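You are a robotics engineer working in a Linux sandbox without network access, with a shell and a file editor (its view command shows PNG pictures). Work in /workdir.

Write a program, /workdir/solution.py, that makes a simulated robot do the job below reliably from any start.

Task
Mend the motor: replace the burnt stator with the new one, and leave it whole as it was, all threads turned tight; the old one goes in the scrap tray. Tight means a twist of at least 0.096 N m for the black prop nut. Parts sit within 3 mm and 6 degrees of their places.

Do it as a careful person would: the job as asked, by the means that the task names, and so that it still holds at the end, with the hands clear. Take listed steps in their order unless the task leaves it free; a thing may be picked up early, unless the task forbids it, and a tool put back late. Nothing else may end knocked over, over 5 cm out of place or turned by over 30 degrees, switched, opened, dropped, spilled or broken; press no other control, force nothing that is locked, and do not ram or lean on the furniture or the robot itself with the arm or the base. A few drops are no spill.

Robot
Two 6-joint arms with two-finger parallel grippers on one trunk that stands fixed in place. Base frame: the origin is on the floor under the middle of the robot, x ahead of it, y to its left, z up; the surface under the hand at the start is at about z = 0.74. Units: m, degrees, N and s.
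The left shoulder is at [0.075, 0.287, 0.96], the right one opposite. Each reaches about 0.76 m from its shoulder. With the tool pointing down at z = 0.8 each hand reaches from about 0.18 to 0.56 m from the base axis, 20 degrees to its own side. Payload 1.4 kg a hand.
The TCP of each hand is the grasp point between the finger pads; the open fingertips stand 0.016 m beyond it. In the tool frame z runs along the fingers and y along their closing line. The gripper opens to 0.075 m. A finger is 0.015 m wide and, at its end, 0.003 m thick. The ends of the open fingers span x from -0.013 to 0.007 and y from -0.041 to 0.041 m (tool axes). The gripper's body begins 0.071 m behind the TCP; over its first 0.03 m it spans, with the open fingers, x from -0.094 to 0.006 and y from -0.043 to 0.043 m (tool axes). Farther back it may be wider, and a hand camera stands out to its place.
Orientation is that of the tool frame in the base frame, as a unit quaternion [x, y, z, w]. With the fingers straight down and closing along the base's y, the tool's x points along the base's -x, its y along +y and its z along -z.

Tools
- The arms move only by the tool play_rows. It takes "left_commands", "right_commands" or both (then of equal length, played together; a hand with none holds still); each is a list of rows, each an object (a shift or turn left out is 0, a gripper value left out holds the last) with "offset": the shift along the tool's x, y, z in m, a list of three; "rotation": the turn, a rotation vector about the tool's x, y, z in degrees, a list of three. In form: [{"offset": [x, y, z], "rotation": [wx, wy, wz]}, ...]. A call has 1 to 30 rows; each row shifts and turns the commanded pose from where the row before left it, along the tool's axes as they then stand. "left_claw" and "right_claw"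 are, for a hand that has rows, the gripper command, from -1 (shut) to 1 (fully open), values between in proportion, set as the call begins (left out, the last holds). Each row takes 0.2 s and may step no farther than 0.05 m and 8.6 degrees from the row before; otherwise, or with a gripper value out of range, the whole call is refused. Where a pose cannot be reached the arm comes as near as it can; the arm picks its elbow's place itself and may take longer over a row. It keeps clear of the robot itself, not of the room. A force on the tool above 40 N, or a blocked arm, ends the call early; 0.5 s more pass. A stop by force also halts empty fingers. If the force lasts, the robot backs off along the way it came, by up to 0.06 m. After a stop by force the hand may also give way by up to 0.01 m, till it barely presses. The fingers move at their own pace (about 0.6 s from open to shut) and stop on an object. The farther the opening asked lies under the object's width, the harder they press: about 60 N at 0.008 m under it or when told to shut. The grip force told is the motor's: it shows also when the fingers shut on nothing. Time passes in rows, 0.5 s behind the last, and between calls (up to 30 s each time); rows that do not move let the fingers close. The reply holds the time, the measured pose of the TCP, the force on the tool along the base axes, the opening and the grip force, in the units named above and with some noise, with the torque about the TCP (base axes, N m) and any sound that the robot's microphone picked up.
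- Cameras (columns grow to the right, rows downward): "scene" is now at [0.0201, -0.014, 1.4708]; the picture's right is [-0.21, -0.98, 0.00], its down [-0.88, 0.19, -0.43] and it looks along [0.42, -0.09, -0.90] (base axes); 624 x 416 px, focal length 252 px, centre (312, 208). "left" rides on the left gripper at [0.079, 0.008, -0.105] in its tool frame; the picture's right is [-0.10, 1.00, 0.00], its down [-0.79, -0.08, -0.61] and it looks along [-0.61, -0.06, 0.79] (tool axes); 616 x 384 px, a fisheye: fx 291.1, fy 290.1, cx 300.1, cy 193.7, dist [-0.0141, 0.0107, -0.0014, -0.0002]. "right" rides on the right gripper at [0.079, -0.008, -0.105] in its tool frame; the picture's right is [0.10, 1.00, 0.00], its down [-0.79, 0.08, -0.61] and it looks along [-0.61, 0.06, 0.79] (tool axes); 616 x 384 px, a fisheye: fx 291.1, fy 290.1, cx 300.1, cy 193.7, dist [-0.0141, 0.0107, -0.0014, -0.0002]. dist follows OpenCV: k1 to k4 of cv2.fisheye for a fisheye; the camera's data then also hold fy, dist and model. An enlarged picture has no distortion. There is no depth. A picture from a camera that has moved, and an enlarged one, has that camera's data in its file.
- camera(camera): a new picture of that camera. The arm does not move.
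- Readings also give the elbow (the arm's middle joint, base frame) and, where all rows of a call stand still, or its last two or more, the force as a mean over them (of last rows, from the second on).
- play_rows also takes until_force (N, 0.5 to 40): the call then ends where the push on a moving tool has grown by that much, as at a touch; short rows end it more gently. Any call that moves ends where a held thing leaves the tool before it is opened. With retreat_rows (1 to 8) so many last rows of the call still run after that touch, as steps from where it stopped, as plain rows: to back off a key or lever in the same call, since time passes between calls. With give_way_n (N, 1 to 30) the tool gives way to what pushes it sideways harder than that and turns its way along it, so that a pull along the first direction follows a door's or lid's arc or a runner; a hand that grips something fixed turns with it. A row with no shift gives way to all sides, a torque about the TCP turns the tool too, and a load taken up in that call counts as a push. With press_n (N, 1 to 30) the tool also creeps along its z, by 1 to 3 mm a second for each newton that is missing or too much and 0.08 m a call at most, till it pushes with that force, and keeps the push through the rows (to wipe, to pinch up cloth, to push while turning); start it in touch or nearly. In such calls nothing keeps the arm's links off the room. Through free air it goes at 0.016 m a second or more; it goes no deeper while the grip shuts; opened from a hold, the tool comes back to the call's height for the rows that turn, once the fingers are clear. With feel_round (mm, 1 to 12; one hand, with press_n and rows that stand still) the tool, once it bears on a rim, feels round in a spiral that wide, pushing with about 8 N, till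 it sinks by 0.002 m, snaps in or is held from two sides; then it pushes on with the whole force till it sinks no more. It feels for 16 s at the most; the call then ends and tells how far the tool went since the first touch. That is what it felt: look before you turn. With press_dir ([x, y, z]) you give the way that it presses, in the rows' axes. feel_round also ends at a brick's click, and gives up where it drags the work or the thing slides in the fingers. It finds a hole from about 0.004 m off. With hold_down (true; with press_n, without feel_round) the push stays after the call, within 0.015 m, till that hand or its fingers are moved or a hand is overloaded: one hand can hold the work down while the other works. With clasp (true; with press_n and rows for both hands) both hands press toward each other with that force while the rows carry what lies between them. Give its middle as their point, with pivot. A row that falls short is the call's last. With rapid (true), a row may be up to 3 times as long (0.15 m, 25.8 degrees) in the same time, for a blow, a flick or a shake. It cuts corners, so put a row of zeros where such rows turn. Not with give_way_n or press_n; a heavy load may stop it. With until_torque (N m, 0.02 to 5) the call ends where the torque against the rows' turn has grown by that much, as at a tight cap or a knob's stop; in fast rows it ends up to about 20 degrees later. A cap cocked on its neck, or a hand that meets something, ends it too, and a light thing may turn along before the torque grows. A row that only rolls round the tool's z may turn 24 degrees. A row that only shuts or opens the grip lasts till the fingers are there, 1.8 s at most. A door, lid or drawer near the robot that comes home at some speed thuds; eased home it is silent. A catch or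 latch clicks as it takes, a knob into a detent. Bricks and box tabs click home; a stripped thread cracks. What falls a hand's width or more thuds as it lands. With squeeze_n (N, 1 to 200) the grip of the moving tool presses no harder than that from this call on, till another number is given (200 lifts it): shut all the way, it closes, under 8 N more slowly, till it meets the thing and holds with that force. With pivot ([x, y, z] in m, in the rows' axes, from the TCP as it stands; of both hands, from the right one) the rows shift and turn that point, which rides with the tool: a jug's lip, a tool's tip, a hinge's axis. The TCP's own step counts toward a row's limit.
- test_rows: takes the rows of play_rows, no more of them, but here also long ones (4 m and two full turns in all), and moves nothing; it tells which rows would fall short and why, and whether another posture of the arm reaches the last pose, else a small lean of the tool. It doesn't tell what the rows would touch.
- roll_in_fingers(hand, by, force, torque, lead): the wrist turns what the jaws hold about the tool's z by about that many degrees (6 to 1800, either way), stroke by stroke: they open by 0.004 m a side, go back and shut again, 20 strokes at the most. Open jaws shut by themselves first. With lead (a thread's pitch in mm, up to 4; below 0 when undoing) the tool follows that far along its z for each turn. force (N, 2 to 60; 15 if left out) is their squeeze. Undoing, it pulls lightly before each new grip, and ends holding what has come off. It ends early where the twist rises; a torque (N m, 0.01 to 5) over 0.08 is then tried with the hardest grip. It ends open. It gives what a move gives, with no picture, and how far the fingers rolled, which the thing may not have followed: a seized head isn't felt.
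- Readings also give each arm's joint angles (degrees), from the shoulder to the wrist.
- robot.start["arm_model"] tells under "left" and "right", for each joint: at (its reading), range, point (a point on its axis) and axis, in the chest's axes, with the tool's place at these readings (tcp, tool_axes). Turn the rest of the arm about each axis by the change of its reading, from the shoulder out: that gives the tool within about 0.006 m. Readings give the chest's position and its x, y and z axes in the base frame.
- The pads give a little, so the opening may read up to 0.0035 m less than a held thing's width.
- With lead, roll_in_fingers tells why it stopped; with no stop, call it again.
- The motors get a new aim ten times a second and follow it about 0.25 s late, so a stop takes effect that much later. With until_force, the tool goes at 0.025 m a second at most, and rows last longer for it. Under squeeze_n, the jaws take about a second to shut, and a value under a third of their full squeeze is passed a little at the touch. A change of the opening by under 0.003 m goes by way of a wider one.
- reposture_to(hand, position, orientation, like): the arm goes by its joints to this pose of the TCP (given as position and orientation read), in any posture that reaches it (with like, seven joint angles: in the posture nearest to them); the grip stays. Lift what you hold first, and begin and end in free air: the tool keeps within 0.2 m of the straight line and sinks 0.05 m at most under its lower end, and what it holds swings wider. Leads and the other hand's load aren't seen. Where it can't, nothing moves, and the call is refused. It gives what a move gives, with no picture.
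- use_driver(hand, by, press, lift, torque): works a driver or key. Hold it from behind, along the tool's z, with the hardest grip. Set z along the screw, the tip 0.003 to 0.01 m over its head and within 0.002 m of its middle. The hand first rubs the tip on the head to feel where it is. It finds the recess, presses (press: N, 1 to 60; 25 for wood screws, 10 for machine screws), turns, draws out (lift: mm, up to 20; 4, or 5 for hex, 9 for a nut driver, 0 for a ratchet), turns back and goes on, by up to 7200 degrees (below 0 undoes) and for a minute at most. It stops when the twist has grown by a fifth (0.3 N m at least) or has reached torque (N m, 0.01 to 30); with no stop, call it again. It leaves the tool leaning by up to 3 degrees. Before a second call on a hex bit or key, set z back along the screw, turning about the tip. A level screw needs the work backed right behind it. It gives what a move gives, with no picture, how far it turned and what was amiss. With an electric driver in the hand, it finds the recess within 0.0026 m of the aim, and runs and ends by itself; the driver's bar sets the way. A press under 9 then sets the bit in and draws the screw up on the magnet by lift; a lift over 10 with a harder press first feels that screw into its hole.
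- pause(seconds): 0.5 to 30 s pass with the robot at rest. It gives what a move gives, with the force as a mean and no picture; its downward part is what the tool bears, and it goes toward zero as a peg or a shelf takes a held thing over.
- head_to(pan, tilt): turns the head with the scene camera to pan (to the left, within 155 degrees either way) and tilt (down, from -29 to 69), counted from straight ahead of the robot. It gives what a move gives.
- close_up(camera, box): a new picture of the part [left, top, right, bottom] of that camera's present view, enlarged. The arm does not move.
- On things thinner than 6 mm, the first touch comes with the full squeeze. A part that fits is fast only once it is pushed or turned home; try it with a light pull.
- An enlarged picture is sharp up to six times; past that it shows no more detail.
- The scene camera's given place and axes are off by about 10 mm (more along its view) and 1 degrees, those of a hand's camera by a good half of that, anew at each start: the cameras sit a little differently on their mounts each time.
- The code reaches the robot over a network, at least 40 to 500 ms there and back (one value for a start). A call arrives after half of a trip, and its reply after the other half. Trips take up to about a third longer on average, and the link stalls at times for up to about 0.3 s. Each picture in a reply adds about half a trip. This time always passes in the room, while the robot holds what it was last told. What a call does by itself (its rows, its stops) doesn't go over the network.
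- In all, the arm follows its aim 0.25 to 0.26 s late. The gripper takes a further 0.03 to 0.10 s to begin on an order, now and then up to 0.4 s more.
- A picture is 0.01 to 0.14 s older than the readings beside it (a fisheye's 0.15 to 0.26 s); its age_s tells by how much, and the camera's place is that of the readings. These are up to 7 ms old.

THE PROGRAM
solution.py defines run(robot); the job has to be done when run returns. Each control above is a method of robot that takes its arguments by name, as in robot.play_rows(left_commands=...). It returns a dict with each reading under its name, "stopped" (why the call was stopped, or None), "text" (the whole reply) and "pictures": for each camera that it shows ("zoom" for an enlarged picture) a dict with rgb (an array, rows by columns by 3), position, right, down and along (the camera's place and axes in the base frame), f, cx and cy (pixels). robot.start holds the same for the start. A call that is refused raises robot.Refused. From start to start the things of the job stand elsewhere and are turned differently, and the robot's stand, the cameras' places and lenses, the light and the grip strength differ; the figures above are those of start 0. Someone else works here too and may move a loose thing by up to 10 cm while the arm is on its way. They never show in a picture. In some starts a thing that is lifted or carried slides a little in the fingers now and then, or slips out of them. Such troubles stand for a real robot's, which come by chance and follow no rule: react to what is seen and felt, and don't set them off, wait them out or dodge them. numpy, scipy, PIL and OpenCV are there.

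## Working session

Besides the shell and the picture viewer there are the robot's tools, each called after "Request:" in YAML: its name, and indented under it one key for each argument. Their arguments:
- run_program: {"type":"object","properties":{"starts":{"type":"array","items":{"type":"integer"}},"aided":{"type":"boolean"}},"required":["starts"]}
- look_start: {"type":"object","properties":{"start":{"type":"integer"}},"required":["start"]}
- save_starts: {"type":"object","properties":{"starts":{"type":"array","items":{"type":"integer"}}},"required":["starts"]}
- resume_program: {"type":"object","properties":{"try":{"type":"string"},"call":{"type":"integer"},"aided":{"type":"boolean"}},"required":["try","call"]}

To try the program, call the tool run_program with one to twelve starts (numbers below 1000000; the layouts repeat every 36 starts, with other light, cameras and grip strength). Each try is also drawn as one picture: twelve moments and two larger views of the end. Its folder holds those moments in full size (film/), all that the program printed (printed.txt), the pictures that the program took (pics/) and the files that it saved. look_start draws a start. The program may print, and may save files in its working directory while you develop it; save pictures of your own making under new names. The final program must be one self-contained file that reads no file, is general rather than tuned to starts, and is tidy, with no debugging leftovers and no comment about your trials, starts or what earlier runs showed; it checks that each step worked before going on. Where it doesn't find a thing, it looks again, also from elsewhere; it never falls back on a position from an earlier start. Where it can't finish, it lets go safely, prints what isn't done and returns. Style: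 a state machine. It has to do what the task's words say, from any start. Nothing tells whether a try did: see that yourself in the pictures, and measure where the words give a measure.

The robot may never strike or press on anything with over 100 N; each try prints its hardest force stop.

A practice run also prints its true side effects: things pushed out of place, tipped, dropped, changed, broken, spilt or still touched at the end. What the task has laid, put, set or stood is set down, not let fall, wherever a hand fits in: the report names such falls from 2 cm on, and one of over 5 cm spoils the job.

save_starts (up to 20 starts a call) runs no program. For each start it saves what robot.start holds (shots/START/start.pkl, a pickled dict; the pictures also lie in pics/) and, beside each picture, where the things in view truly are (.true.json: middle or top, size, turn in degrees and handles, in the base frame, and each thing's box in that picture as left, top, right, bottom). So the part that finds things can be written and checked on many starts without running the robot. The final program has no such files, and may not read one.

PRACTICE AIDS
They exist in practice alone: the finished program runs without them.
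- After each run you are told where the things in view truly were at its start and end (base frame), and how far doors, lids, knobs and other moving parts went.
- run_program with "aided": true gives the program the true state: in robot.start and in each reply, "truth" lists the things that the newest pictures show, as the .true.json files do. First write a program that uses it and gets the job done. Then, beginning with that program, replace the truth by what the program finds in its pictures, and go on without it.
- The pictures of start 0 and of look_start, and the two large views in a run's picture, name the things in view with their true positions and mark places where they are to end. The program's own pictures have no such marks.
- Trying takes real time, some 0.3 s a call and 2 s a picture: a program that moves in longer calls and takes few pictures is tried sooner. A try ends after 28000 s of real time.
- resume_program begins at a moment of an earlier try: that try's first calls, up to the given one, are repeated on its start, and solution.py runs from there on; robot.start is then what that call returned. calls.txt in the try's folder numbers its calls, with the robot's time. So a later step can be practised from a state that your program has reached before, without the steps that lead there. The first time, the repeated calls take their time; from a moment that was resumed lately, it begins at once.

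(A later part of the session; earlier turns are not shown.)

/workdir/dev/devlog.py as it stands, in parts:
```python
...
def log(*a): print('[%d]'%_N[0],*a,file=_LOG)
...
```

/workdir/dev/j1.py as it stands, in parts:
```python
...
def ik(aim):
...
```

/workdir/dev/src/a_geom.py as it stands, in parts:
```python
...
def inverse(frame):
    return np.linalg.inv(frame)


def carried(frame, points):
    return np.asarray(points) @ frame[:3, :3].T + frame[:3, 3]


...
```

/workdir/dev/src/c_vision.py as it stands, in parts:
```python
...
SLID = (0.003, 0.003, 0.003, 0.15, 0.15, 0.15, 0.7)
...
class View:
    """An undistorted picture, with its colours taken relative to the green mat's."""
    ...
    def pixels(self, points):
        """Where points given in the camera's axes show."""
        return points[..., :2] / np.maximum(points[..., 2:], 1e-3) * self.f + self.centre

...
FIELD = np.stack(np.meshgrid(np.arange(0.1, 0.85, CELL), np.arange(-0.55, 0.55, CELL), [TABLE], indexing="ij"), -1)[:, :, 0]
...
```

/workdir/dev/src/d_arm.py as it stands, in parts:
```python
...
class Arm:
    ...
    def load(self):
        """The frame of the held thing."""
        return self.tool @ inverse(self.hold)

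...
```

Request:
run_program:
  starts: [9,44,50,58]
  aided: true

```text
start 9: the program ran to its end; ended at 526 s after 244 calls; force stops 4, the hardest at 54 N; side effects: mr bell is still touched; motor leaflet is still touched; picture: runs/026_start9/film.png
truly, at the start (base frame, m): motor test stand middle [0.446, -0.219, 0.798], turned -139.0 degrees; stator middle [0.295, -0.185, 0.748], turned 155.0 degrees; motor bell middle [0.446, -0.219, 0.805], turned -139.0 degrees; long propeller middle [0.446, -0.219, 0.821], turned -49.0 degrees; orange collar middle [0.446, -0.219, 0.83], turned -139.0 degrees; black prop nut middle [0.446, -0.219, 0.841], turned -139.0 degrees; red spinner middle [0.446, -0.219, 0.858], turned -139.0 degrees; burnt stator middle [0.446, -0.219, 0.794], turned -139.0 degrees; scrap top [0.4, -0.064, 0.744], turned -172.0 degrees; red motor arm middle [0.304, -0.505, 0.76], turned -45.0 degrees; scrap tray middle [0.4, -0.064, 0.752], turned -172.0 degrees; silver motor arm middle [0.261, -0.549, 0.76], turned -45.0 degrees; silver motor arm middle [0.217, -0.593, 0.76], turned -45.0 degrees; motor leaflet middle [0.662, -0.272, 0.873], turned -136.0 degrees; blue flight controller middle [0.403, -0.612, 0.744], turned -135.0 degrees
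truly, at the end (base frame, m): motor test stand middle [0.446, -0.219, 0.798], turned -139.0 degrees; stator middle [0.295, -0.185, 0.748], turned 155.0 degrees; motor bell middle [0.47, -0.463, 0.806], turned -178.0 degrees; long propeller middle [0.313, -0.297, 0.745], turned -132.0 degrees; orange collar middle [0.3, -0.06, 0.744], turned -74.0 degrees; black prop nut middle [0.418, -0.432, 0.746], turned -147.0 degrees; red spinner middle [0.308, -0.116, 0.75], turned -134.0 degrees; burnt stator middle [0.446, -0.219, 0.794], turned -139.0 degrees; scrap top [0.4, -0.064, 0.744], turned -172.0 degrees; red motor arm middle [0.304, -0.505, 0.76], turned -45.0 degrees; blue flight controller middle [0.403, -0.612, 0.744], turned -135.0 degrees; silver motor arm middle [0.261, -0.549, 0.76], turned -45.0 degrees; green canopy middle [0.354, -0.676, 0.75], turned -135.0 degrees; motor leaflet middle [0.688, -0.322, 0.873], turned -122.0 degrees; silver motor arm middle [0.217, -0.593, 0.76], turned -45.0 degrees; green power board middle [0.294, -0.736, 0.748], turned -135.0 degrees
lay_down: the propeller is no longer in the fingers
lay_down: the right arm stopped: stopped in row 3 (right hand): the force on the tool passed its limit at 54 N (the readings are from after the stop); the commanded pose is now the measured one
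lay_down: the right arm stopped: stopped in row 3 (right hand): the force on the tool passed its limit at 44 N (the readings are from after the stop); the commanded pose is now the measured one
lay_down: the right arm stopped: stopped in row 4 (right hand): the force on the tool passed its limit at 44 N (the readings are from after the stop); the commanded pose is now the measured one
lay_down: the right arm stopped: stopped in row 4 (right hand): the force on the tool passed its limit at 42 N (the readings are from after the stop); the commanded pose is now the measured one

start 44: the program ran to its end; ended at 1361 s after 700 calls; force stops 0; side effects: none; picture: runs/026_start44/film.png
truly, at the start (base frame, m): motor test stand middle [0.428, -0.083, 0.798], turned -136.0 degrees; stator middle [0.51, 0.033, 0.748], turned 61.0 degrees; motor bell middle [0.428, -0.083, 0.805], turned -136.0 degrees; long propeller middle [0.428, -0.083, 0.821], turned -46.0 degrees; orange collar middle [0.428, -0.083, 0.83], turned -136.0 degrees; black prop nut middle [0.428, -0.083, 0.841], turned -136.0 degrees; red spinner middle [0.428, -0.083, 0.858], turned -136.0 degrees; burnt stator middle [0.428, -0.083, 0.794], turned -136.0 degrees; scrap top [0.624, 0.09, 0.744], turned -135.0 degrees; scrap tray middle [0.624, 0.09, 0.752], turned -135.0 degrees
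truly, at the end (base frame, m): motor test stand middle [0.428, -0.083, 0.798], turned -136.0 degrees; stator middle [0.428, -0.084, 0.794], turned 45.0 degrees; motor bell middle [0.428, -0.083, 0.805], turned -135.0 degrees; long propeller middle [0.428, -0.084, 0.821], turned -45.0 degrees; orange collar middle [0.428, -0.084, 0.83], turned -135.0 degrees; black prop nut middle [0.428, -0.083, 0.841], turned -76.0 degrees; red spinner middle [0.428, -0.083, 0.858], turned -136.0 degrees; burnt stator middle [0.63, 0.084, 0.752], turned 2.0 degrees; scrap top [0.625, 0.09, 0.744], turned -135.0 degrees; silver motor arm middle [0.367, -0.514, 0.76], turned -45.0 degrees; silver motor arm middle [0.323, -0.557, 0.76], turned -45.0 degrees; red motor arm middle [0.41, -0.47, 0.76], turned -45.0 degrees; red motor arm middle [0.279, -0.601, 0.76], turned -45.0 degrees; green canopy middle [0.46, -0.641, 0.75], turned -135.0 degrees; blue flight controller middle [0.509, -0.577, 0.744], turned -135.0 degrees; green power board middle [0.4, -0.701, 0.748], turned -135.0 degrees
The motor is mended, and the burnt stator lies in the scrap tray.

start 50: the program ran to its end; ended at 1018 s after 649 calls; force stops 0; side effects: none; picture: runs/026_start50/film.png
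truly, at the start (base frame, m): motor test stand middle [0.381, -0.114, 0.798], turned -112.0 degrees; stator middle [0.535, -0.155, 0.748], turned -146.0 degrees; motor bell middle [0.381, -0.114, 0.805], turned -112.0 degrees; long propeller middle [0.381, -0.114, 0.821], turned -22.0 degrees; orange collar middle [0.381, -0.114, 0.83], turned -112.0 degrees; black prop nut middle [0.381, -0.114, 0.841], turned -112.0 degrees; red spinner middle [0.381, -0.114, 0.858], turned -112.0 degrees; burnt stator middle [0.381, -0.114, 0.794], turned -112.0 degrees; scrap top [0.518, 0.054, 0.744], turned -135.0 degrees; motor leaflet middle [0.567, -0.366, 0.873], turned -147.0 degrees; scrap tray middle [0.518, 0.054, 0.752], turned -135.0 degrees; red motor arm middle [0.304, -0.505, 0.76], turned -45.0 degrees; silver motor arm middle [0.26, -0.549, 0.76], turned -45.0 degrees
truly, at the end (base frame, m): motor test stand middle [0.381, -0.114, 0.798], turned -112.0 degrees; stator middle [0.381, -0.114, 0.794], turned -142.0 degrees; motor bell middle [0.381, -0.114, 0.805], turned -112.0 degrees; long propeller middle [0.381, -0.115, 0.821], turned -23.0 degrees; orange collar middle [0.381, -0.114, 0.83], turned -113.0 degrees; black prop nut middle [0.381, -0.114, 0.841], turned -23.0 degrees; red spinner middle [0.381, -0.114, 0.858], turned -112.0 degrees; burnt stator middle [0.517, 0.052, 0.752], turned -105.0 degrees; scrap top [0.518, 0.054, 0.744], turned -135.0 degrees; red motor arm middle [0.304, -0.505, 0.76], turned -45.0 degrees; silver motor arm middle [0.26, -0.549, 0.76], turned -45.0 degrees; silver motor arm middle [0.217, -0.593, 0.76], turned -45.0 degrees; red motor arm middle [0.173, -0.637, 0.76], turned -45.0 degrees; blue flight controller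 middle [0.403, -0.612, 0.744], turned -135.0 degrees; motor leaflet middle [0.567, -0.366, 0.873], turned -147.0 degrees; green canopy middle [0.354, -0.676, 0.75], turned -135.0 degrees
The motor is mended, and the burnt stator lies in the scrap tray.

start 58: the program ran to its end; ended at 1240 s after 759 calls; force stops 0; side effects: none; picture: runs/026_start58/film.png
truly, at the start (base frame, m): motor test stand middle [0.482, -0.08, 0.798], turned -112.0 degrees; stator middle [0.388, 0.042, 0.748], turned -158.0 degrees; motor bell middle [0.482, -0.08, 0.805], turned -112.0 degrees; long propeller middle [0.482, -0.08, 0.821], turned -22.0 degrees; orange collar middle [0.482, -0.08, 0.83], turned -112.0 degrees; black prop nut middle [0.482, -0.08, 0.841], turned -112.0 degrees; red spinner middle [0.482, -0.08, 0.858], turned -112.0 degrees; burnt stator middle [0.482, -0.08, 0.794], turned -112.0 degrees; scrap top [0.624, 0.161, 0.744], turned -135.0 degrees; red motor arm middle [0.41, -0.399, 0.76], turned -45.0 degrees
truly, at the end (base frame, m): motor test stand middle [0.482, -0.08, 0.798], turned -112.0 degrees; stator middle [0.482, -0.08, 0.794], turned 159.0 degrees; motor bell middle [0.482, -0.08, 0.805], turned -111.0 degrees; long propeller middle [0.482, -0.08, 0.821], turned -29.0 degrees; orange collar middle [0.482, -0.08, 0.83], turned -114.0 degrees; black prop nut middle [0.482, -0.08, 0.841], turned -15.0 degrees; red spinner middle [0.482, -0.08, 0.858], turned -111.0 degrees; burnt stator middle [0.626, 0.161, 0.752], turned -29.0 degrees; scrap top [0.625, 0.161, 0.744], turned -135.0 degrees; silver motor arm middle [0.323, -0.487, 0.76], turned -45.0 degrees; red motor arm middle [0.279, -0.531, 0.76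], turned -45.0 degrees; silver motor arm middle [0.367, -0.443, 0.76], turned -45.0 degrees; red motor arm middle [0.41, -0.399, 0.76], turned -45.0 degrees; green canopy middle [0.46, -0.57, 0.75], turned -135.0 degrees; green power board middle [0.4, -0.63, 0.748], turned -135.0 degrees; blue flight controller middle [0.509, -0.506, 0.744], turned -135.0 degrees
The motor is mended, and the burnt stator lies in the scrap tray.
```

```bash
cd /workdir/runs; cat > /workdir/dev/sm.sh <<'EOF'
# brief summary of a run's log
for r in "$@"; do echo "== $r"; grep -E "MOVE|TROUBLE|MISS|SLID|twists|standoff|floor|seat " /workdir/runs/$r/log.txt | sed -E 's/ goal .*//; s/ cost / c/; s/ lean / L/; s/ yaws //; s/stopped in row.*passed its limit/force/; s/\(the readings.*//' | awk '/MOVE|TROUBLE/{printf "\n%s;",$0;next}{$1="";printf "%s;",$0}'; echo; done
EOF
sh ../dev/sm.sh 026_start9 026_start44 026_start50 026_start58
```

```text
== 026_start9

[7] MOVE spinner right c0.36 L-0[11, 15]; floor 0.2;
[39] MOVE prop nut right c0.54 L10[-4, -4];
[136] MOVE prop nut right c0.44 L10[56, -46]; floor -1.5;
[153] MOVE collar right c0.58 L-0[41, 105]; floor 0.5;
[184] MOVE propeller right c0.38 L-0[41, -50];
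[201] TROUBLE the propeller is no longer in the fingers;
[204] MOVE bell right c0.58 L5[11, -30];
[226] TROUBLE the right arm stopped: force at 54 N ;
[226] MOVE bell right c0.56 L5[11, -30];
[232] TROUBLE the right arm stopped: force at 44 N ;
[232] MOVE bell right c0.56 L5[11, -30];
[238] TROUBLE the right arm stopped: force at 44 N ;
[238] MOVE bell right c0.56 L5[11, -30];
[244] TROUBLE the right arm stopped: force at 42 N ;
== 026_start44

[7] MOVE spinner right c0.38 L-0[29, -15]; floor -0.3;
[37] MOVE prop nut right c0.11 L-0[29, 29]; SLID;
[148] MOVE prop nut right c0.40 L0[88, -16]; floor -3.6;
[166] MOVE collar right c0.46 L-0[44, 30]; floor -1.2;
[196] MOVE propeller right c0.24 L-0[44, 40]; floor -1.0;
[225] MOVE bell right c0.25 L-0[29, 30]; floor -0.9;
[258] MOVE burnt stator right c4.62 L-0[44, 135]; floor 1.5;
[287] MOVE burnt stator left c2.00 L30[-45, -16];
[292] MOVE burnt stator left c2.12 L35[-45, -1]; floor -0.8; floor -0.5;
[327] MOVE new stator right c0.57 L20[37, 14]; floor 3.5; SLID; seat 0.1; standoff -0.1 yaw -59.6;
[382] MOVE bell right c0.00 L-0[29, 29]; floor -0.5; seat -0.9; standoff -0.3 yaw 0.4;
[425] MOVE propeller right c0.02 L-0[39, 44]; floor -0.4; seat -2.1; standoff -1.4 yaw 0.3;
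[465] MOVE collar right c0.02 L-0[30, 44]; floor 0.7; seat -1.1; standoff -0.5 yaw 0.0;
[510] MOVE prop nut right c0.08 L-0[-29, 74]; floor -0.7; seat -0.8; standoff 6.0 yaw -0.4;
[558] MOVE prop nut right c0.10 L-0[28, 28]; twists [0.52];
[649] MOVE spinner right c0.00 L-0[0, 44]; floor 2.2; seat -1.4; standoff -0.0 yaw -0.2; standoff 0.1 yaw 0.4; standoff -0.1 yaw -0.2;
== 026_start50

[7] MOVE spinner right c0.28 L-0[38, 15]; floor 0.2;
[38] MOVE prop nut right c0.10 L-0[38, 38];
[135] MOVE prop nut right c0.38 L1[98, -1]; floor -1.3;
[152] MOVE collar right c0.46 L-0[68, -30]; floor -0.7;
[183] MOVE propeller right c0.29 L-0[68, 60]; floor -1.0;
[216] MOVE bell right c0.31 L-0[38, 60]; floor 0.0;
[250] MOVE burnt stator right c1.06 L25[38, 45]; SLID; floor -0.6;
[284] MOVE new stator right c0.13 L10[15, 8]; floor 1.1; seat 0.1; standoff 0.0 yaw -89.8;
[344] MOVE bell right c0.04 L-0[60, 38]; floor 0.7; seat 0.4; standoff -0.3 yaw 0.3;
[382] MOVE propeller right c0.03 L-0[61, 68]; floor 0.0; seat -1.0; standoff -1.4 yaw -0.3;
[425] MOVE collar right c0.06 L-0[-30, 68]; floor 0.9; seat -0.9; standoff -0.2 yaw -0.4;
[463] MOVE prop nut right c0.11 L-0[1, 98]; floor -0.0; seat -0.9; standoff 6.1 yaw 0.2;
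[505] MOVE prop nut right c0.10 L-0[38, 38]; twists [0.45];
[603] MOVE spinner right c0.01 L-0[30, 53]; floor 2.7; seat -1.6; standoff 0.2 yaw -0.0; standoff -0.2 yaw -0.0; standoff 0.1 yaw 0.1;
== 026_start58

[7] MOVE spinner right c0.33 L10[24, 60]; floor -0.5;
[40] MOVE prop nut right c0.36 L10[24, 24];
[160] MOVE prop nut right c0.32 L12[85, 15]; floor -1.0;
[176] MOVE collar right c0.49 L10[69, 30]; floor -1.5;
[212] MOVE propeller right c0.53 L10[69, -20]; floor -1.2;
[247] MOVE bell right c0.59 L10[24, 30]; floor -1.3;
[280] MOVE burnt stator right c4.12 L10[39, 45]; floor 0.3;
[311] MOVE burnt stator left c1.32 L30[-74, 0];
[316] MOVE burnt stator left c1.17 L25[-74, 0]; floor -0.7; SLID; floor 3.2;
[351] MOVE new stator right c0.13 L10[45, 9]; floor -0.1; seat 0.6; standoff -0.0 yaw -119.6;
[422] MOVE bell right c0.16 L10[29, 24]; floor 0.4; seat -1.5; standoff -0.1 yaw 0.3;
[468] MOVE propeller right c0.21 L10[-19, 62]; floor 0.3; seat 0.0; standoff -0.7 yaw -0.1;
[512] MOVE collar right c0.20 L10[31, 70]; floor 1.1; seat -0.8; standoff -0.2 yaw -0.1;
[552] MOVE prop nut right c0.22 L10[0, 70]; floor 0.2; seat -0.4; standoff 6.0 yaw -0.2;
[593] MOVE prop nut right c0.36 L10[24, 24]; twists [0.53];
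[712] MOVE spinner right c0.13 L10[59, 24]; floor 2.1; seat -1.5; standoff 0.3 yaw 0.2; standoff -0.7 yaw 0.2; standoff 0.2 yaw 0.3;
```

View /workdir/runs/026_start9/film.png

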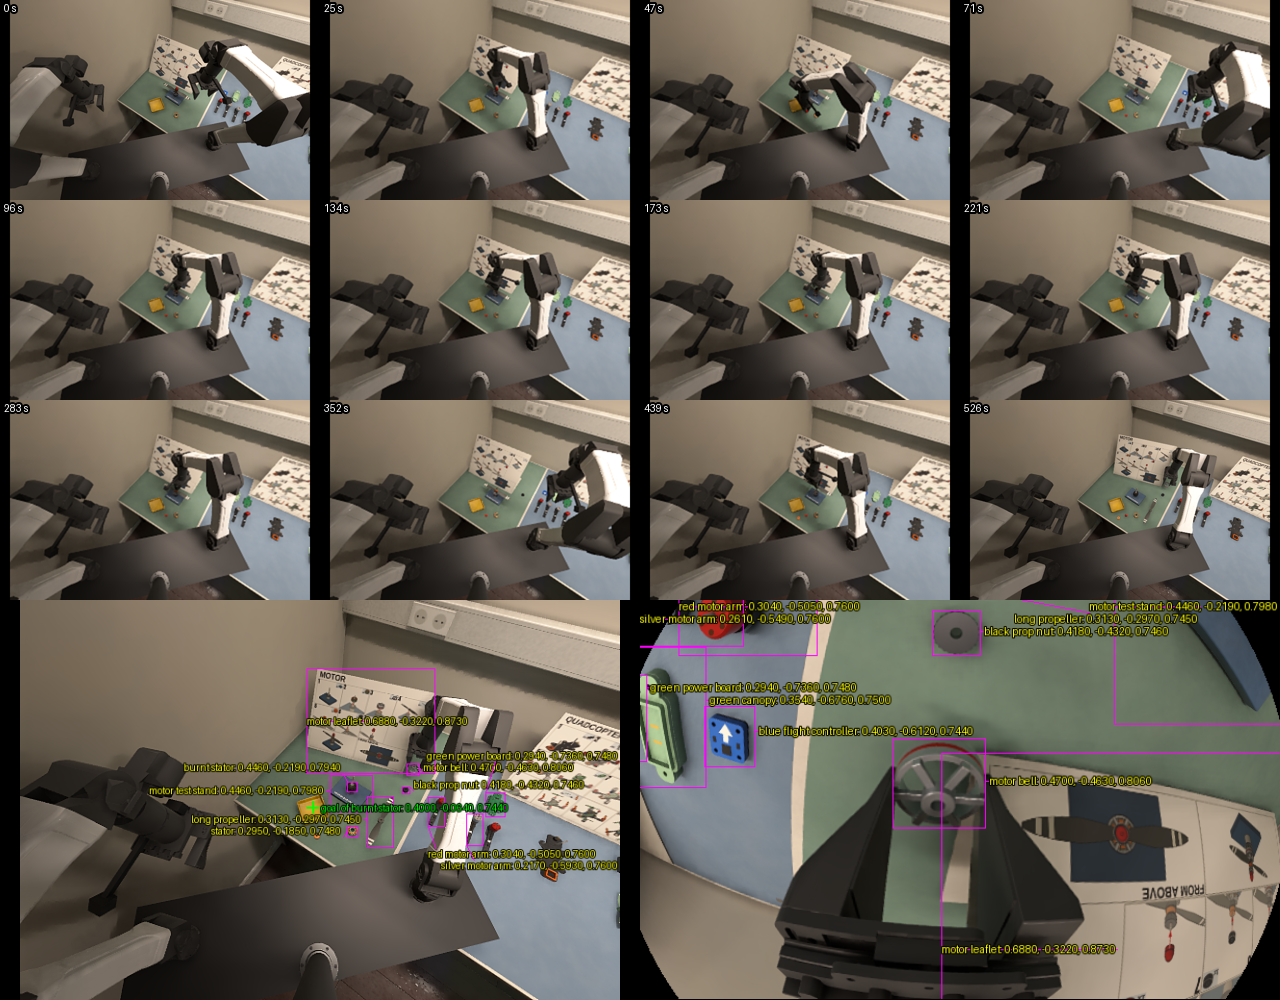

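```bash
cd /workdir/runs; grep -n "TRUTH long" 026_start58/log.txt | cut -c1-120 | head -8; awk '/^ \.(17[0-9]|18[0-9]|19[0-1]) |^\[(17[0-9]|18[0-9]|19[0-1])\]/' 026_start58/log.txt | cut -c1-210 | grep -v -E "STATE|shares" | head -40; echo; awk '/^ \.(19[2-9]|20[0-3]) |^\[(19[2-9]|20[0-4])\]/' 026_start9/log.txt | cut -c1-260
cd ../dev; cat > ch.py <<'EOF'
from h import *
o=[]
for f in sys.argv[1:]:
    p,mat,foot=pickle.load(open(f,'rb')); v=View(p); im=np.ascontiguousarray(p['rgb']).copy()
    for c in cv2.findContours(mat,cv2.RETR_LIST,cv2.CHAIN_APPROX_NONE)[0]:
        q=v.pixels(carried(inverse(v.camera),FIELD[c[:,0,1],c[:,0,0]])); cv2.polylines(im,[q.round().astype(np.int32)],True,(0,255,255),1)
    for q in v.pixels(carried(inverse(v.camera),foot)): cv2.circle(im,tuple(q.round().astype(int)),2,(255,0,0),-1)
    o.append(im)
cv2.imwrite('/tmp/m.png',np.hstack(o)[...,::-1])
EOF
python3 ch.py /workdir/runs/026_start9/dbg/003_chart.pkl /workdir/runs/026_start9/dbg/204_chart.pkl
```

```text
4:[0]       TRUTH long propeller [0.482, -0.08] [0.816, 0.826] yaw -22.0 tilt 0
121:[61]       TRUTH long propeller [0.482, -0.08] [0.816, 0.826] yaw -21.0 tilt 0
312:[189]       TRUTH long propeller [0.482, -0.08] [0.816, 0.826] yaw -29.0 tilt 0
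370:[221]       TRUTH long propeller [0.482, -0.08] [0.815, 0.826] yaw -28.0 tilt 0
373:[222]       TRUTH long propeller [0.482, -0.08] [0.817, 0.828] yaw -28.0 tilt 0
375:[223]       TRUTH long propeller [0.482, -0.081] [0.817, 0.827] yaw -28.0 tilt 0
381:[228]       TRUTH long propeller [0.482, -0.081] [0.819, 0.83] yaw -28.0 tilt 0
383:[229]       TRUTH long propeller [0.483, -0.08] [0.866, 0.876] yaw -28.0 tilt 1
[170]       TRUTH black prop nut [0.33, -0.072] [0.74, 0.752] yaw -84.0 tilt 1
 .170 r 3  t 313.1 p [342.5 -76.9 750.5] lag [-1.5  0.4  1.9] [0.3 0.3 0.4] F [0.57, 0.12, 8.6] Tz -0.01 w 22.6 60.1 
 .171 r 3  t 314.4 p [342.6 -76.5 750.9] lag [-1.4  0.8  0.4] [0.4 0.3 0.5] F [-0.58, -0.15, 5.89] Tz 0.01 w 22.6 59.9 
[171] floor -1.0
[172]       TRUTH black prop nut [0.33, -0.072] [0.74, 0.752] yaw -84.0 tilt 0
 .172 r 1 {'right_claw': 0.029} t 315.4 p [344.1 -75.7 750.6] lag [0.1 1.6 0.1] [0.4 0.2 0.5] F [-0.96, -1.16, 1.43] Tz 0.02 w 38.6 0.0 
 .173 r 6  t 317.2 p [344.  -76.4 775.9] lag [ 0.1  0.9 -1.6] [0.3 0.3 0.4] F [0.61, 0.5, -1.09] Tz 0.02 w 38.6 0.1 
[174] recognise prop nut q0.90 c1.00 [343.1 -76.4 738.7] d [ 2.   0.3 -0.3] yaw -0.2 tilt 0.6
 .175 r 21  t 322.4 p [ 234.2 -410.4 1006.5] lag [ 1.4 -1.4 -1.1] [-0.7 -0.1 -0.4] F [-0.62, 0.15, -0.05] Tz -0.04 w 38.6 0.1 
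[176] MOVE collar right cost 0.49 lean 10 yaws [69, 30] goal [ 0.355 -0.015  0.74 ] 30
 .177 r 23 {'right_claw': -0.107} t 328.8 p [493.4 -87.2 867.4] lag [-0.9 -0.3  3.9] [-0.2 -0.3 -0.8] F [0.07, -0.22, 0.46] Tz -0.02 w 33.5 0.1 
[178] sight q0.96 moved [-2.1 -2.7  1.6] turn 1.4 twist 2.0
[178] recognise collar q0.96 c0.97 [494.2 -86.8 825.7] d [ 0.   0.  -0.3] yaw 69.6 tilt 0.0
 .179 r 5  t 330.9 p [493.6 -87.9 850.8] lag [-0.6 -1.1  4.6] [-0.4 -0.3 -0.7] F [-0.27, 0.13, 0.69] Tz -0.02 w 33.5 0.1 
 .180 r 3  t 332.1 p [493.2 -87.5 846.2] lag [-1.3 -1.3  4. ] [-0.5 -0.2 -0.7] F [-0.18, -0.56, 0.56] Tz -0.02 w 33.5 0.0 
 .181 r 3  t 333.3 p [492.8 -87.9 838.5] lag [-1.4 -1.   3.3] [-0.5 -0.  -0.7] F [-0.25, 0.02, 0.69] Tz -0.05 w 33.5 0.1 
[182] sight q0.94 moved [-0.9  1.4  0.1] turn 0.1 twist 2.8
[182] recognise collar q0.94 c0.96 [494.2 -86.8 825.4] d [ 0.   0.  -0.3] yaw 69.5 tilt 0.0
 .183 r 3  t 334.9 p [493.1 -88.  832.9] lag [-2.5 -2.1  2.2] [-0.4  0.1 -0.4] F [-2.19, -0.71, 0.31] Tz -0.04 w 33.5 0.1 
 .184 r 3  t 336.1 p [497.  -85.7 834.1] lag [ 0.6 -0.6  2.3] [-0.2 -0.4 -0.4] F [-2.58, -1.31, -0.06] Tz -0.03 w 33.5 0.1 
 .185 r 3  t 337.4 p [495.7 -85.6 833.4] lag [1.1 0.1 1.7] [-0.1 -0.3 -0.3] F [0.71, 0.74, 0.53] Tz -0.03 w 33.5 0.1 
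 .186 r 3  t 338.6 p [492.2 -88.5 829.9] lag [-1.4 -2.  -1.8] [-0.6  0.4 -0.4] F [2.75, 1.38, -0.24] Tz -0.01 w 33.5 0.0 
 .187 r 3  t 339.8 p [495.8 -86.  834.2] lag [ 0.9 -0.6 -1.3] [-0.2 -0.3 -0.4] F [-1.14, -0.41, -1.0] Tz -0.02 w 33.5 0.0 
 .188 r 3  t 341.0 p [493.3 -87.1 833.2] lag [-0.5 -1.1 -2.3] [-0.4  0.1 -0.3] F [2.41, 1.45, -0.05] Tz 0.01 w 33.5 0.0 
[189]       TRUTH long propeller [0.482, -0.08] [0.816, 0.826] yaw -29.0 tilt 0
[189]       TRUTH orange collar [0.482, -0.08] [0.827, 0.836] yaw -113.0 tilt 1
 .189 r 2 {'squeeze_n': 200, 'right_claw': -1.0} t 342.3 p [494.1 -87.5 834.8] lag [ 0.3 -1.5 -0.7] [-0.4 -0.  -0.2] F [0.68, 0.36, -0.02] Tz -0.02 w 17.7 59.5 
[190]       TRUTH orange collar [0.482, -0.08] [0.827, 0.836] yaw -113.0 tilt 1
 .190 r 3  t 343.5 p [493.9 -86.7 835.2] lag [ 0.1 -0.7 -2.3] [-0.4 -0.  -0.2] F [-0.11, -0.41, -0.43] Tz 0.01 w 17.7 60.5 
[191]       TRUTH orange collar [0.482, -0.08] [0.829, 0.838] yaw -113.0 tilt 1
 .191 r 3  t 344.7 p [493.9 -87.2 836.6] lag [ 0.2 -1.2 -2.1] [-0.4 -0.  -0.2] F [-0.89, -0.41, -0.41] Tz -0.01 w 17.7 60.0 

[192]       TRUTH motor bell [0.446, -0.219] [0.794, 0.816] yaw -139.0 tilt 0
 .192 r 3  t 427.9 p [ 429.6 -213.   823.8] lag [-0.2  0.8  0.7] [ 0.1  0.  -0.6] F [-1.92, -0.27, 0.28] Tz -0.02 w 20.9 56.9 
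 .193 r 3  t 429.5 p [ 429.5 -213.   824. ] lag [-0.3  0.8 -0.3] [ 0.1  0.  -0.6] F [0.55, 0.26, -0.42] Tz -0.03 w 20.9 57.4 
[194]       TRUTH long propeller [0.447, -0.219] [0.817, 0.827] yaw -49.0 tilt 1
 .194 r 3  t 431.0 p [ 429.7 -212.9  824.9] lag [-0.1  0.9 -0.6] [ 0.1  0.  -0.6] F [-0.53, 0.04, -0.8] Tz -0.04 w 20.9 57.2 
 .195 r 3  t 432.6 p [ 429.5 -212.9  825.1] lag [-0.3  0.9 -1.7] [ 0.1  0.  -0.6] F [0.73, 0.59, -0.61] Tz -0.01 w 20.9 56.7 
[196]       TRUTH long propeller [0.446, -0.219] [0.817, 0.828] yaw -49.0 tilt 1
 .196 r 3  t 434.2 p [ 429.8 -213.4  825.9] lag [ 0.   0.4 -2.1] [ 0.1  0.1 -0.6] F [-0.08, 0.15, -0.99] Tz -0.01 w 20.9 56.6 
 .197 r 3  t 435.7 p [ 429.5 -213.4  826.3] lag [-0.2  0.4 -2.9] [ 0.2  0.2 -0.6] F [0.82, 0.1, -0.61] Tz 0.02 w 20.9 56.7 
[198]       TRUTH long propeller [0.446, -0.219] [0.866, 0.878] yaw -49.0 tilt 1
 .198 r 12 {'squeeze_n': 200, 'right_claw': -1.0} t 439.2 p [ 429.4 -213.1  875.7] lag [-0.2  0.6 -3.1] [ 0.2  0.3 -0.6] F [0.28, 0.5, -1.09] Tz 0.0 w 20.9 56.5 
[199] recognise propeller q0.91 c0.97 [ 429.5 -213.   867.8] d [ 0.1  0.3 -0. ] yaw 40.4 tilt 0.6
[199] hold [-0.2  0.   8. ] [-0.2 -0.2 -0.1]
[199] STATE lay_down propeller cpu 14
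[200]       TRUTH long propeller [0.313, -0.297] [0.74, 0.75] yaw -132.0 tilt 0
 .200 r 22  t 445.5 p [ 302.6 -288.6  819.5] lag [0.2 1.1 1.6] [0.6 0.1 0.5] F [0.24, -0.01, 0.5] Tz -0.01 w 0.0 44.0 heard: thud | stopped in row 22 (right hand): the held thing left the tool; the commanded pose is now the measured one
[201] TROUBLE the propeller is no longer in the fingers
[201] STATE recover propeller cpu 14
 .202 r 1 {'right_claw': -0.573} t 448.1 p [ 302.7 -288.3  819.6] lag [0.1 0.3 0.1] [0.2 0.1 0.1] F [-0.14, 0.24, -0.06] Tz -0.04 w 16.1 0.0 
[202] STATE survey propeller cpu 14
 .203 r 13  t 451.8 p [ 206.3 -388.7 1007.4] lag [ 1.7 -1.  -1.2] [-0.5  0.2 -0.7] F [0.24, -0.25, -0.51] Tz 0.01 w 16.1 0.0 
[204] mat shares {'motor': 0.06, 'scrap': 0.0, 'spinn': 0.3, 'new s': 0.35, 'colla': 0.45, 'prope': 0.6, 'prop ': 0.64}
[204] likely propeller [ 0.2925 -0.2825] 140 0.56
[204] recognise propeller q0.98 c0.82 [ 298.4 -287.9  739.5] d [ 5.9 -5.4 -0.5] yaw 138.1 tilt 0.5
[204] likely propeller [ 0.5175 -0.27  ] 45 0.56
[204] recognise propeller q0.52 c0.94 [ 515.4 -265.4  738.6] d [-2.1  4.6 -1.4] yaw 46.0 tilt 0.1
[204] likely propeller [0.29 0.04] 45 0.56
[204] recognise propeller q0.71 c0.96 [289.2  35.4 740.9] d [-0.8 -4.6  0.9] yaw 44.7 tilt 0.1
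[204] STATE choose propeller cpu 16
[204] MOVE bell right cost 0.58 lean 5 yaws [11, -30] goal [ 0.47 -0.46  0.74] 0
[204] STATE pick_up bell cpu 16
```

View /tmp/m.png

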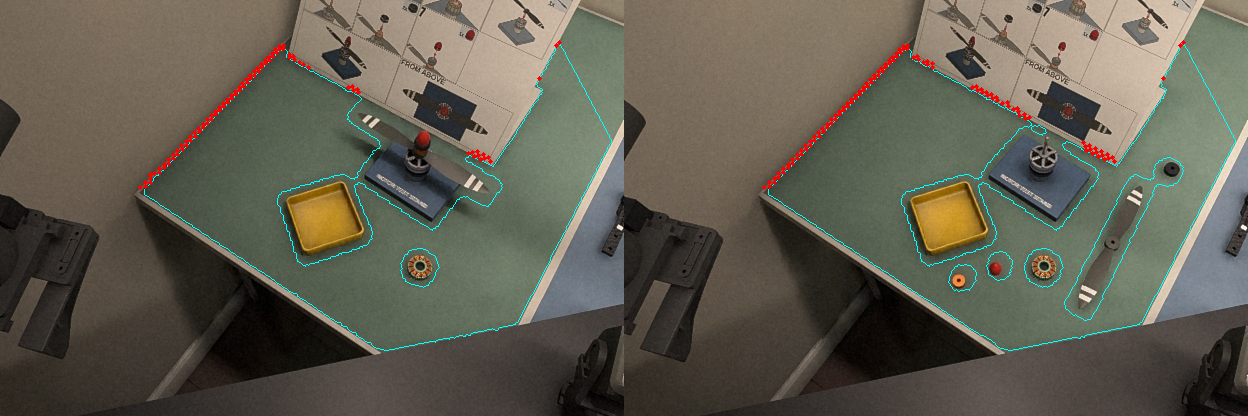

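```bash
cd /workdir/dev; cat j1.py j2.py; head -c 1500 ../runs/026_start58/calls.txt | tail -c 600; echo; grep -B12 -A4 twists ../runs/026_start58/log.txt | cut -c1-200; grep -B1 -A3 SLID ../runs/026_start*/log.txt | cut -c1-170 | sed 's/.*026_//'
```

```text
from u import *
import os;os.chdir('/tmp')
exec(open('/workdir/solution.py').read())
def ik(aim):
    wrist = carried(aim, (-0.044, 0, -0.1663)) - (0.06,-.3,.96)
    swing = np.degrees(np.arctan2(wrist[1], wrist[0]))
    local = rot("z", -swing) @ aim[:3, :3] @ DOWN
    pitch = np.arctan2(local[0, 2], local[2, 2])
    sway, roll = -np.arcsin(local[1, 2]), np.arctan2(local[1, 0], local[1, 1])
    out, up = np.hypot(*wrist[:2]) + 0.074 * np.sin(pitch) - 0.02, wrist[2] + 0.074 * np.cos(pitch)
    upper, fore, span = 0.264, 0.25224, np.hypot(out, up)
    bend = np.arccos(np.clip((span ** 2 - upper ** 2 - fore ** 2) / (2 * upper * fore), -1, 1))
    lift = np.arctan2(out, up) - np.arctan2(fore * np.sin(bend), upper + fore * np.cos(bend))
    lift, elbow, pitch, sway, roll = np.degrees([lift, bend + 0.2402, pitch, sway, roll])
    return np.array([swing, lift, elbow, pitch - lift - elbow + 180, 90 - sway, roll])
def plot(Y,w=900,h=200,scale=60,cols=((255,0,0),(0,160,0),(0,0,255),(200,140,0),(200,0,200),(0,180,180))):
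    im=np.full((h,w,3),255,np.uint8);cv2.line(im,(0,h//2),(w,h//2),(180,180,180));cv2.rectangle(im,(0,0),(w-1,h-1),(0,0,0))
    for s in(-1,1): cv2.line(im,(0,int(h//2+s*scale)),(w,int(h//2+s*scale)),(225,225,225))
    for y,c in zip(np.array(Y).T,cols):
        P=np.c_[np.linspace(5,w-5,len(y)),h/2-y*scale].astype(np.int32);cv2.polylines(im,[P],False,c,1,cv2.LINE_AA)
        for p in P: cv2.circle(im,tuple(p),2,c,-1)
    return im
if __name__=='__main__':
  ims=[]
  for f in sorted(glob.glob('/workdir/runs/021*/D.pkl')):
    D=pickle.load(open(f,'rb'));a=np.array([ik(d[1]) for d in D]);r=np.array([ik(d[2]) for d in D]);print(f)
    for j in range(6): ims.append(plot(np.c_[a[:,j]-a[0,j],r[:,j]-a[0,j]],620,200,45))
  tile(ims,3)
from j1 import *
ims=[]
for f in sorted(glob.glob('/workdir/runs/021*/D.pkl')):
    D=pickle.load(open(f,'rb'));a=np.array([d[1][:3,3] for d in D])*1000;r=np.array([d[2][:3,3] for d in D])*1000
    ims.append(plot(np.c_[r-a[0],a-a[0]],900,260,14,cols=((255,0,0),(0,160,0),(0,0,255),(255,190,190),(170,220,170),(190,190,255))))
    ims.append(plot([d[4] for d in D],500,260,40))
tile(ims,2)
.4 s play_rows
48 73.6 s play_rows
49 74.9 s play_rows
50 76.1 s play_rows
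51 77.3 s play_rows
52 79.2 s play_rows
53 79.3 s close_up
54 81.9 s play_rows
55 82.1 s close_up
56 83.5 s play_rows
57 84.8 s play_rows
58 86.0 s play_rows
59 87.2 s play_rows
60 88.4 s play_rows
61 89.7 s play_rows
62 94.1 s play_rows
63 97.1 s play_rows
64 98.3 s play_rows
65 102.8 s play_rows
66 105.8 s play_rows
67 107.0 s play_rows
68 111.5 s play_rows
69 114.5 s play_rows
70 115.7 s play_rows
71 117.0 s play_rows
72 121.4 s play_rows
73 124.4 s play_rows
74 125.6 s play_rows
75 130.1 s play_rows
76 133.1 s play_
 .700 r 3  t 1153.5 p [495.8 -85.8 847.6] lag [1.3 0.2 0.5] [-0.2 -0.5 -0.6] F [-2.82, -1.13, -0.06] Tz 0.0 w 38.9 0.1 
 .701 r 3  t 1154.7 p [491.9 -88.5 842.7] lag [-1.5 -1.8 -1.3] [-0.7  0.2 -0.6] F [1.31, 0.48, 0.26] Tz -0.02 w 38.9 0.1 
 .702 r 3  t 1156.0 p [494.3 -86.8 844.4] lag [-0.6 -1.2  0.3] [-0.3 -0.2 -0.5] F [-2.87, -1.74, -0.19] Tz -0.03 w 38.9 0.0 
 .703 r 2 {'squeeze_n': 30, 'right_claw': -1.0} t 1157.8 p [494.8 -86.8 844.3] lag [-0.1 -1.2  0.2] [-0.3 -0.2 -0.5] F [-0.86, -0.91, 1.0] Tz -0.01 w 22.7 28.9 
[704]       TRUTH black prop nut [0.482, -0.08] [0.835, 0.847] yaw -15.0 tilt 0
 .704 r 19  t 1162.2 p [493.  -90.8 844.3] lag [ 1.7 -1.   1.1] [-0.4 -0.5  2.4] F [2.41, -0.08, 3.97] Tz 0.26 w 22.7 29.2 
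 .705 r 1 {'right_claw': 0.032} t 1163.2 p [493.4 -90.5 843.9] lag [ 2.1 -0.7  0.7] [-0.1 -0.5  0.8] F [1.33, 0.62, 0.85] Tz 0.0 w 38.7 0.0 
 .706 r 9  t 1165.7 p [491.9 -90.8 843.2] lag [ 0.7 -0.9  0.1] [-0.2 -0.1 -0.7] F [1.21, 0.4, 0.26] Tz -0.01 w 38.7 0.0 
 .707 r 2 {'squeeze_n': 200, 'right_claw': -1.0} t 1166.9 p [492.1 -89.1 843.6] lag [0.9 0.8 0.5] [-0.1 -0.2 -0.6] F [1.64, 0.44, 2.04] Tz -0.1 w 22.6 59.9 
 .708 r 3  t 1168.1 p [492.6 -90.2 843.3] lag [ 1.4 -0.5  0.2] [-0.  -0.2  3.7] F [0.15, -0.89, 1.42] Tz 0.53 w 22.6 60.2 
[709]       TRUTH motor test stand [0.482, -0.08] [0.74, 0.856] yaw -112.0 tilt 0
 .709 r 1 {'right_claw': 0.029} t 1169.1 p [492.1 -87.8 843.2] lag [0.9 1.9 0.1] [ 0.4 -0.2  0.7] F [-0.12, -0.25, -0.95] Tz -0.02 w 38.6 0.0 
[709] twists [0.53]
[710] sight q0.90 moved [ 1.8  2.7 -0.8] turn 1.2 twist 3.0
[710] recognise prop nut q0.86 c0.99 [494.2 -86.7 834.7] d [-0.   0.1  0.4] yaw 68.0 tilt 0.0
[710] STATE survey prop nut cpu 41
 .711 r 21  t 1174.4 p [ 231.4 -409.1 1006.8] lag [-0.8  0.7 -1.3] [-0.3  0.1 -0.3] F [0.04, -0.16, -0.55] Tz 0.0 w 38.6 0.1 
start44/log.txt-[148] recognise prop nut q0.66 c0.99 [432.4 -82.7 867.9] d [-3.3 -1.5 -0.1] yaw 43.9 tilt 0.0
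start44/log.txt:[148] SLID
start44/log.txt-[148] recognise prop nut q0.84 c1.00 [432.2 -80.6 865.2] d [-3.5  0.6 -2.8] yaw 44.3 tilt 1.3
start44/log.txt-[148] hold [0.3 0.3 8.8] [44.  -0.  -0.1]
start44/log.txt-[148] STATE set_aside prop nut cpu 10
--
start44/log.txt-[343] recognise new stator q0.57 c0.38 [520.5  38.4 765.6] d [3.  0.9 0.1] yaw 0.4 tilt 0.5
start44/log.txt:[343] SLID
start44/log.txt-[343] recognise new stator q0.91 c0.37 [517.3  36.3 768.2] d [-0.2 -1.2  2.7] yaw 0.2 tilt 0.7
start44/log.txt-[343] hold [-0.6 -0.4  8.3] [ 29.5 -20.2  -0.7]
start44/log.txt-[343] STATE put_on new stator cpu 30
--
start50/log.txt-[270] recognise burnt stator q0.87 c1.00 [519.4  50.8 810.8] d [-0.7 -0.8  0.5] yaw 75.2 tilt 0.9
start50/log.txt:[270] SLID
start50/log.txt-[270] recognise burnt stator q0.87 c1.00 [519.2  50.5 811. ] d [-1.  -1.1  0.7] yaw 75.2 tilt 1.0
start50/log.txt-[270] hold [-1.6  0.8  8.5] [-30.5 -25.1  -0.1]
start50/log.txt-[271]       TRUTH burnt stator [0.518, 0.052] [0.777, 0.793] yaw -105.0 tilt 0
--
start58/log.txt-[338] recognise burnt stator q0.88 c0.99 [632.2 158.5 817.3] d [-0.8  0.1  0.4] yaw 150.0 tilt 0.4
start58/log.txt:[338] SLID
start58/log.txt-[338] recognise burnt stator q0.88 c0.99 [632.1 158.5 817.4] d [-0.8  0.1  0.5] yaw 150.0 tilt 0.4
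start58/log.txt-[338] hold [-1.6 -0.9  8.9] [-151.1  -24.6    0.4]
start58/log.txt-[339]       TRUTH burnt stator [0.626, 0.161] [0.773, 0.79] yaw -29.0 tilt 1
```

```bash
cd /workdir/dev; cat > j3.py <<'EOF'
from j1 import *
for f in sorted(glob.glob('/workdir/runs/021*/D.pkl')):
    D=pickle.load(open(f,'rb'));a=np.array([ik(d[1]) for d in D]);r=np.array([ik(d[2]) for d in D]);print(f,len(D))
    for j in range(6):
        best=min((np.sqrt(np.mean((np.clip(r[:-1,j],a[1:,j]+b-d,a[1:,j]+b+d)-r[1:,j])**2)),d,b) for d in np.arange(0,1,.02) for b in np.arange(-.5,.5,.02))
        print('  j',j,'rms %.3f d %.2f b %.2f'%best,' lag rms %.2f'%np.std(r[:,j]-a[:,j]))
EOF
python3 j3.py; python3 j1.py
```

```text
/workdir/runs/021_start1/D.pkl 64
  j 0 rms 0.048 d 0.04 b 0.00  lag rms 0.06
  j 1 rms 0.071 d 0.36 b 0.10  lag rms 0.22
  j 2 rms 0.133 d 0.32 b -0.16  lag rms 0.31
  j 3 rms 0.087 d 0.40 b 0.06  lag rms 0.30
  j 4 rms 0.030 d 0.32 b -0.18  lag rms 0.06
  j 5 rms 0.051 d 0.44 b -0.14  lag rms 0.26
/workdir/runs/021_start13/D.pkl 64
  j 0 rms 0.042 d 0.06 b -0.04  lag rms 0.06
  j 1 rms 0.076 d 0.28 b -0.04  lag rms 0.19
  j 2 rms 0.141 d 0.24 b 0.14  lag rms 0.25
  j 3 rms 0.077 d 0.38 b -0.12  lag rms 0.26
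  j 4 rms 0.031 d 0.02 b -0.30  lag rms 0.04
  j 5 rms 0.038 d 0.84 b -0.32  lag rms 0.22
/workdir/runs/021_start3/D.pkl 64
  j 0 rms 0.067 d 0.22 b -0.16  lag rms 0.13
  j 1 rms 0.127 d 0.54 b -0.02  lag rms 0.31
  j 2 rms 0.227 d 0.76 b 0.36  lag rms 0.39
  j 3 rms 0.115 d 0.42 b 0.18  lag rms 0.25
  j 4 rms 0.028 d 0.02 b 0.28  lag rms 0.03
  j 5 rms 0.047 d 0.38 b 0.10  lag rms 0.17
/workdir/runs/021_start4/D.pkl 64
  j 0 rms 0.055 d 0.10 b 0.02  lag rms 0.09
  j 1 rms 0.076 d 0.40 b 0.16  lag rms 0.27
  j 2 rms 0.159 d 0.32 b -0.04  lag rms 0.26
  j 3 rms 0.082 d 0.42 b 0.00  lag rms 0.31
  j 4 rms 0.028 d 0.08 b -0.10  lag rms 0.04
  j 5 rms 0.051 d 0.64 b -0.32  lag rms 0.30
/workdir/runs/021_start1/D.pkl
/workdir/runs/021_start13/D.pkl
/workdir/runs/021_start3/D.pkl
/workdir/runs/021_start4/D.pkl
```

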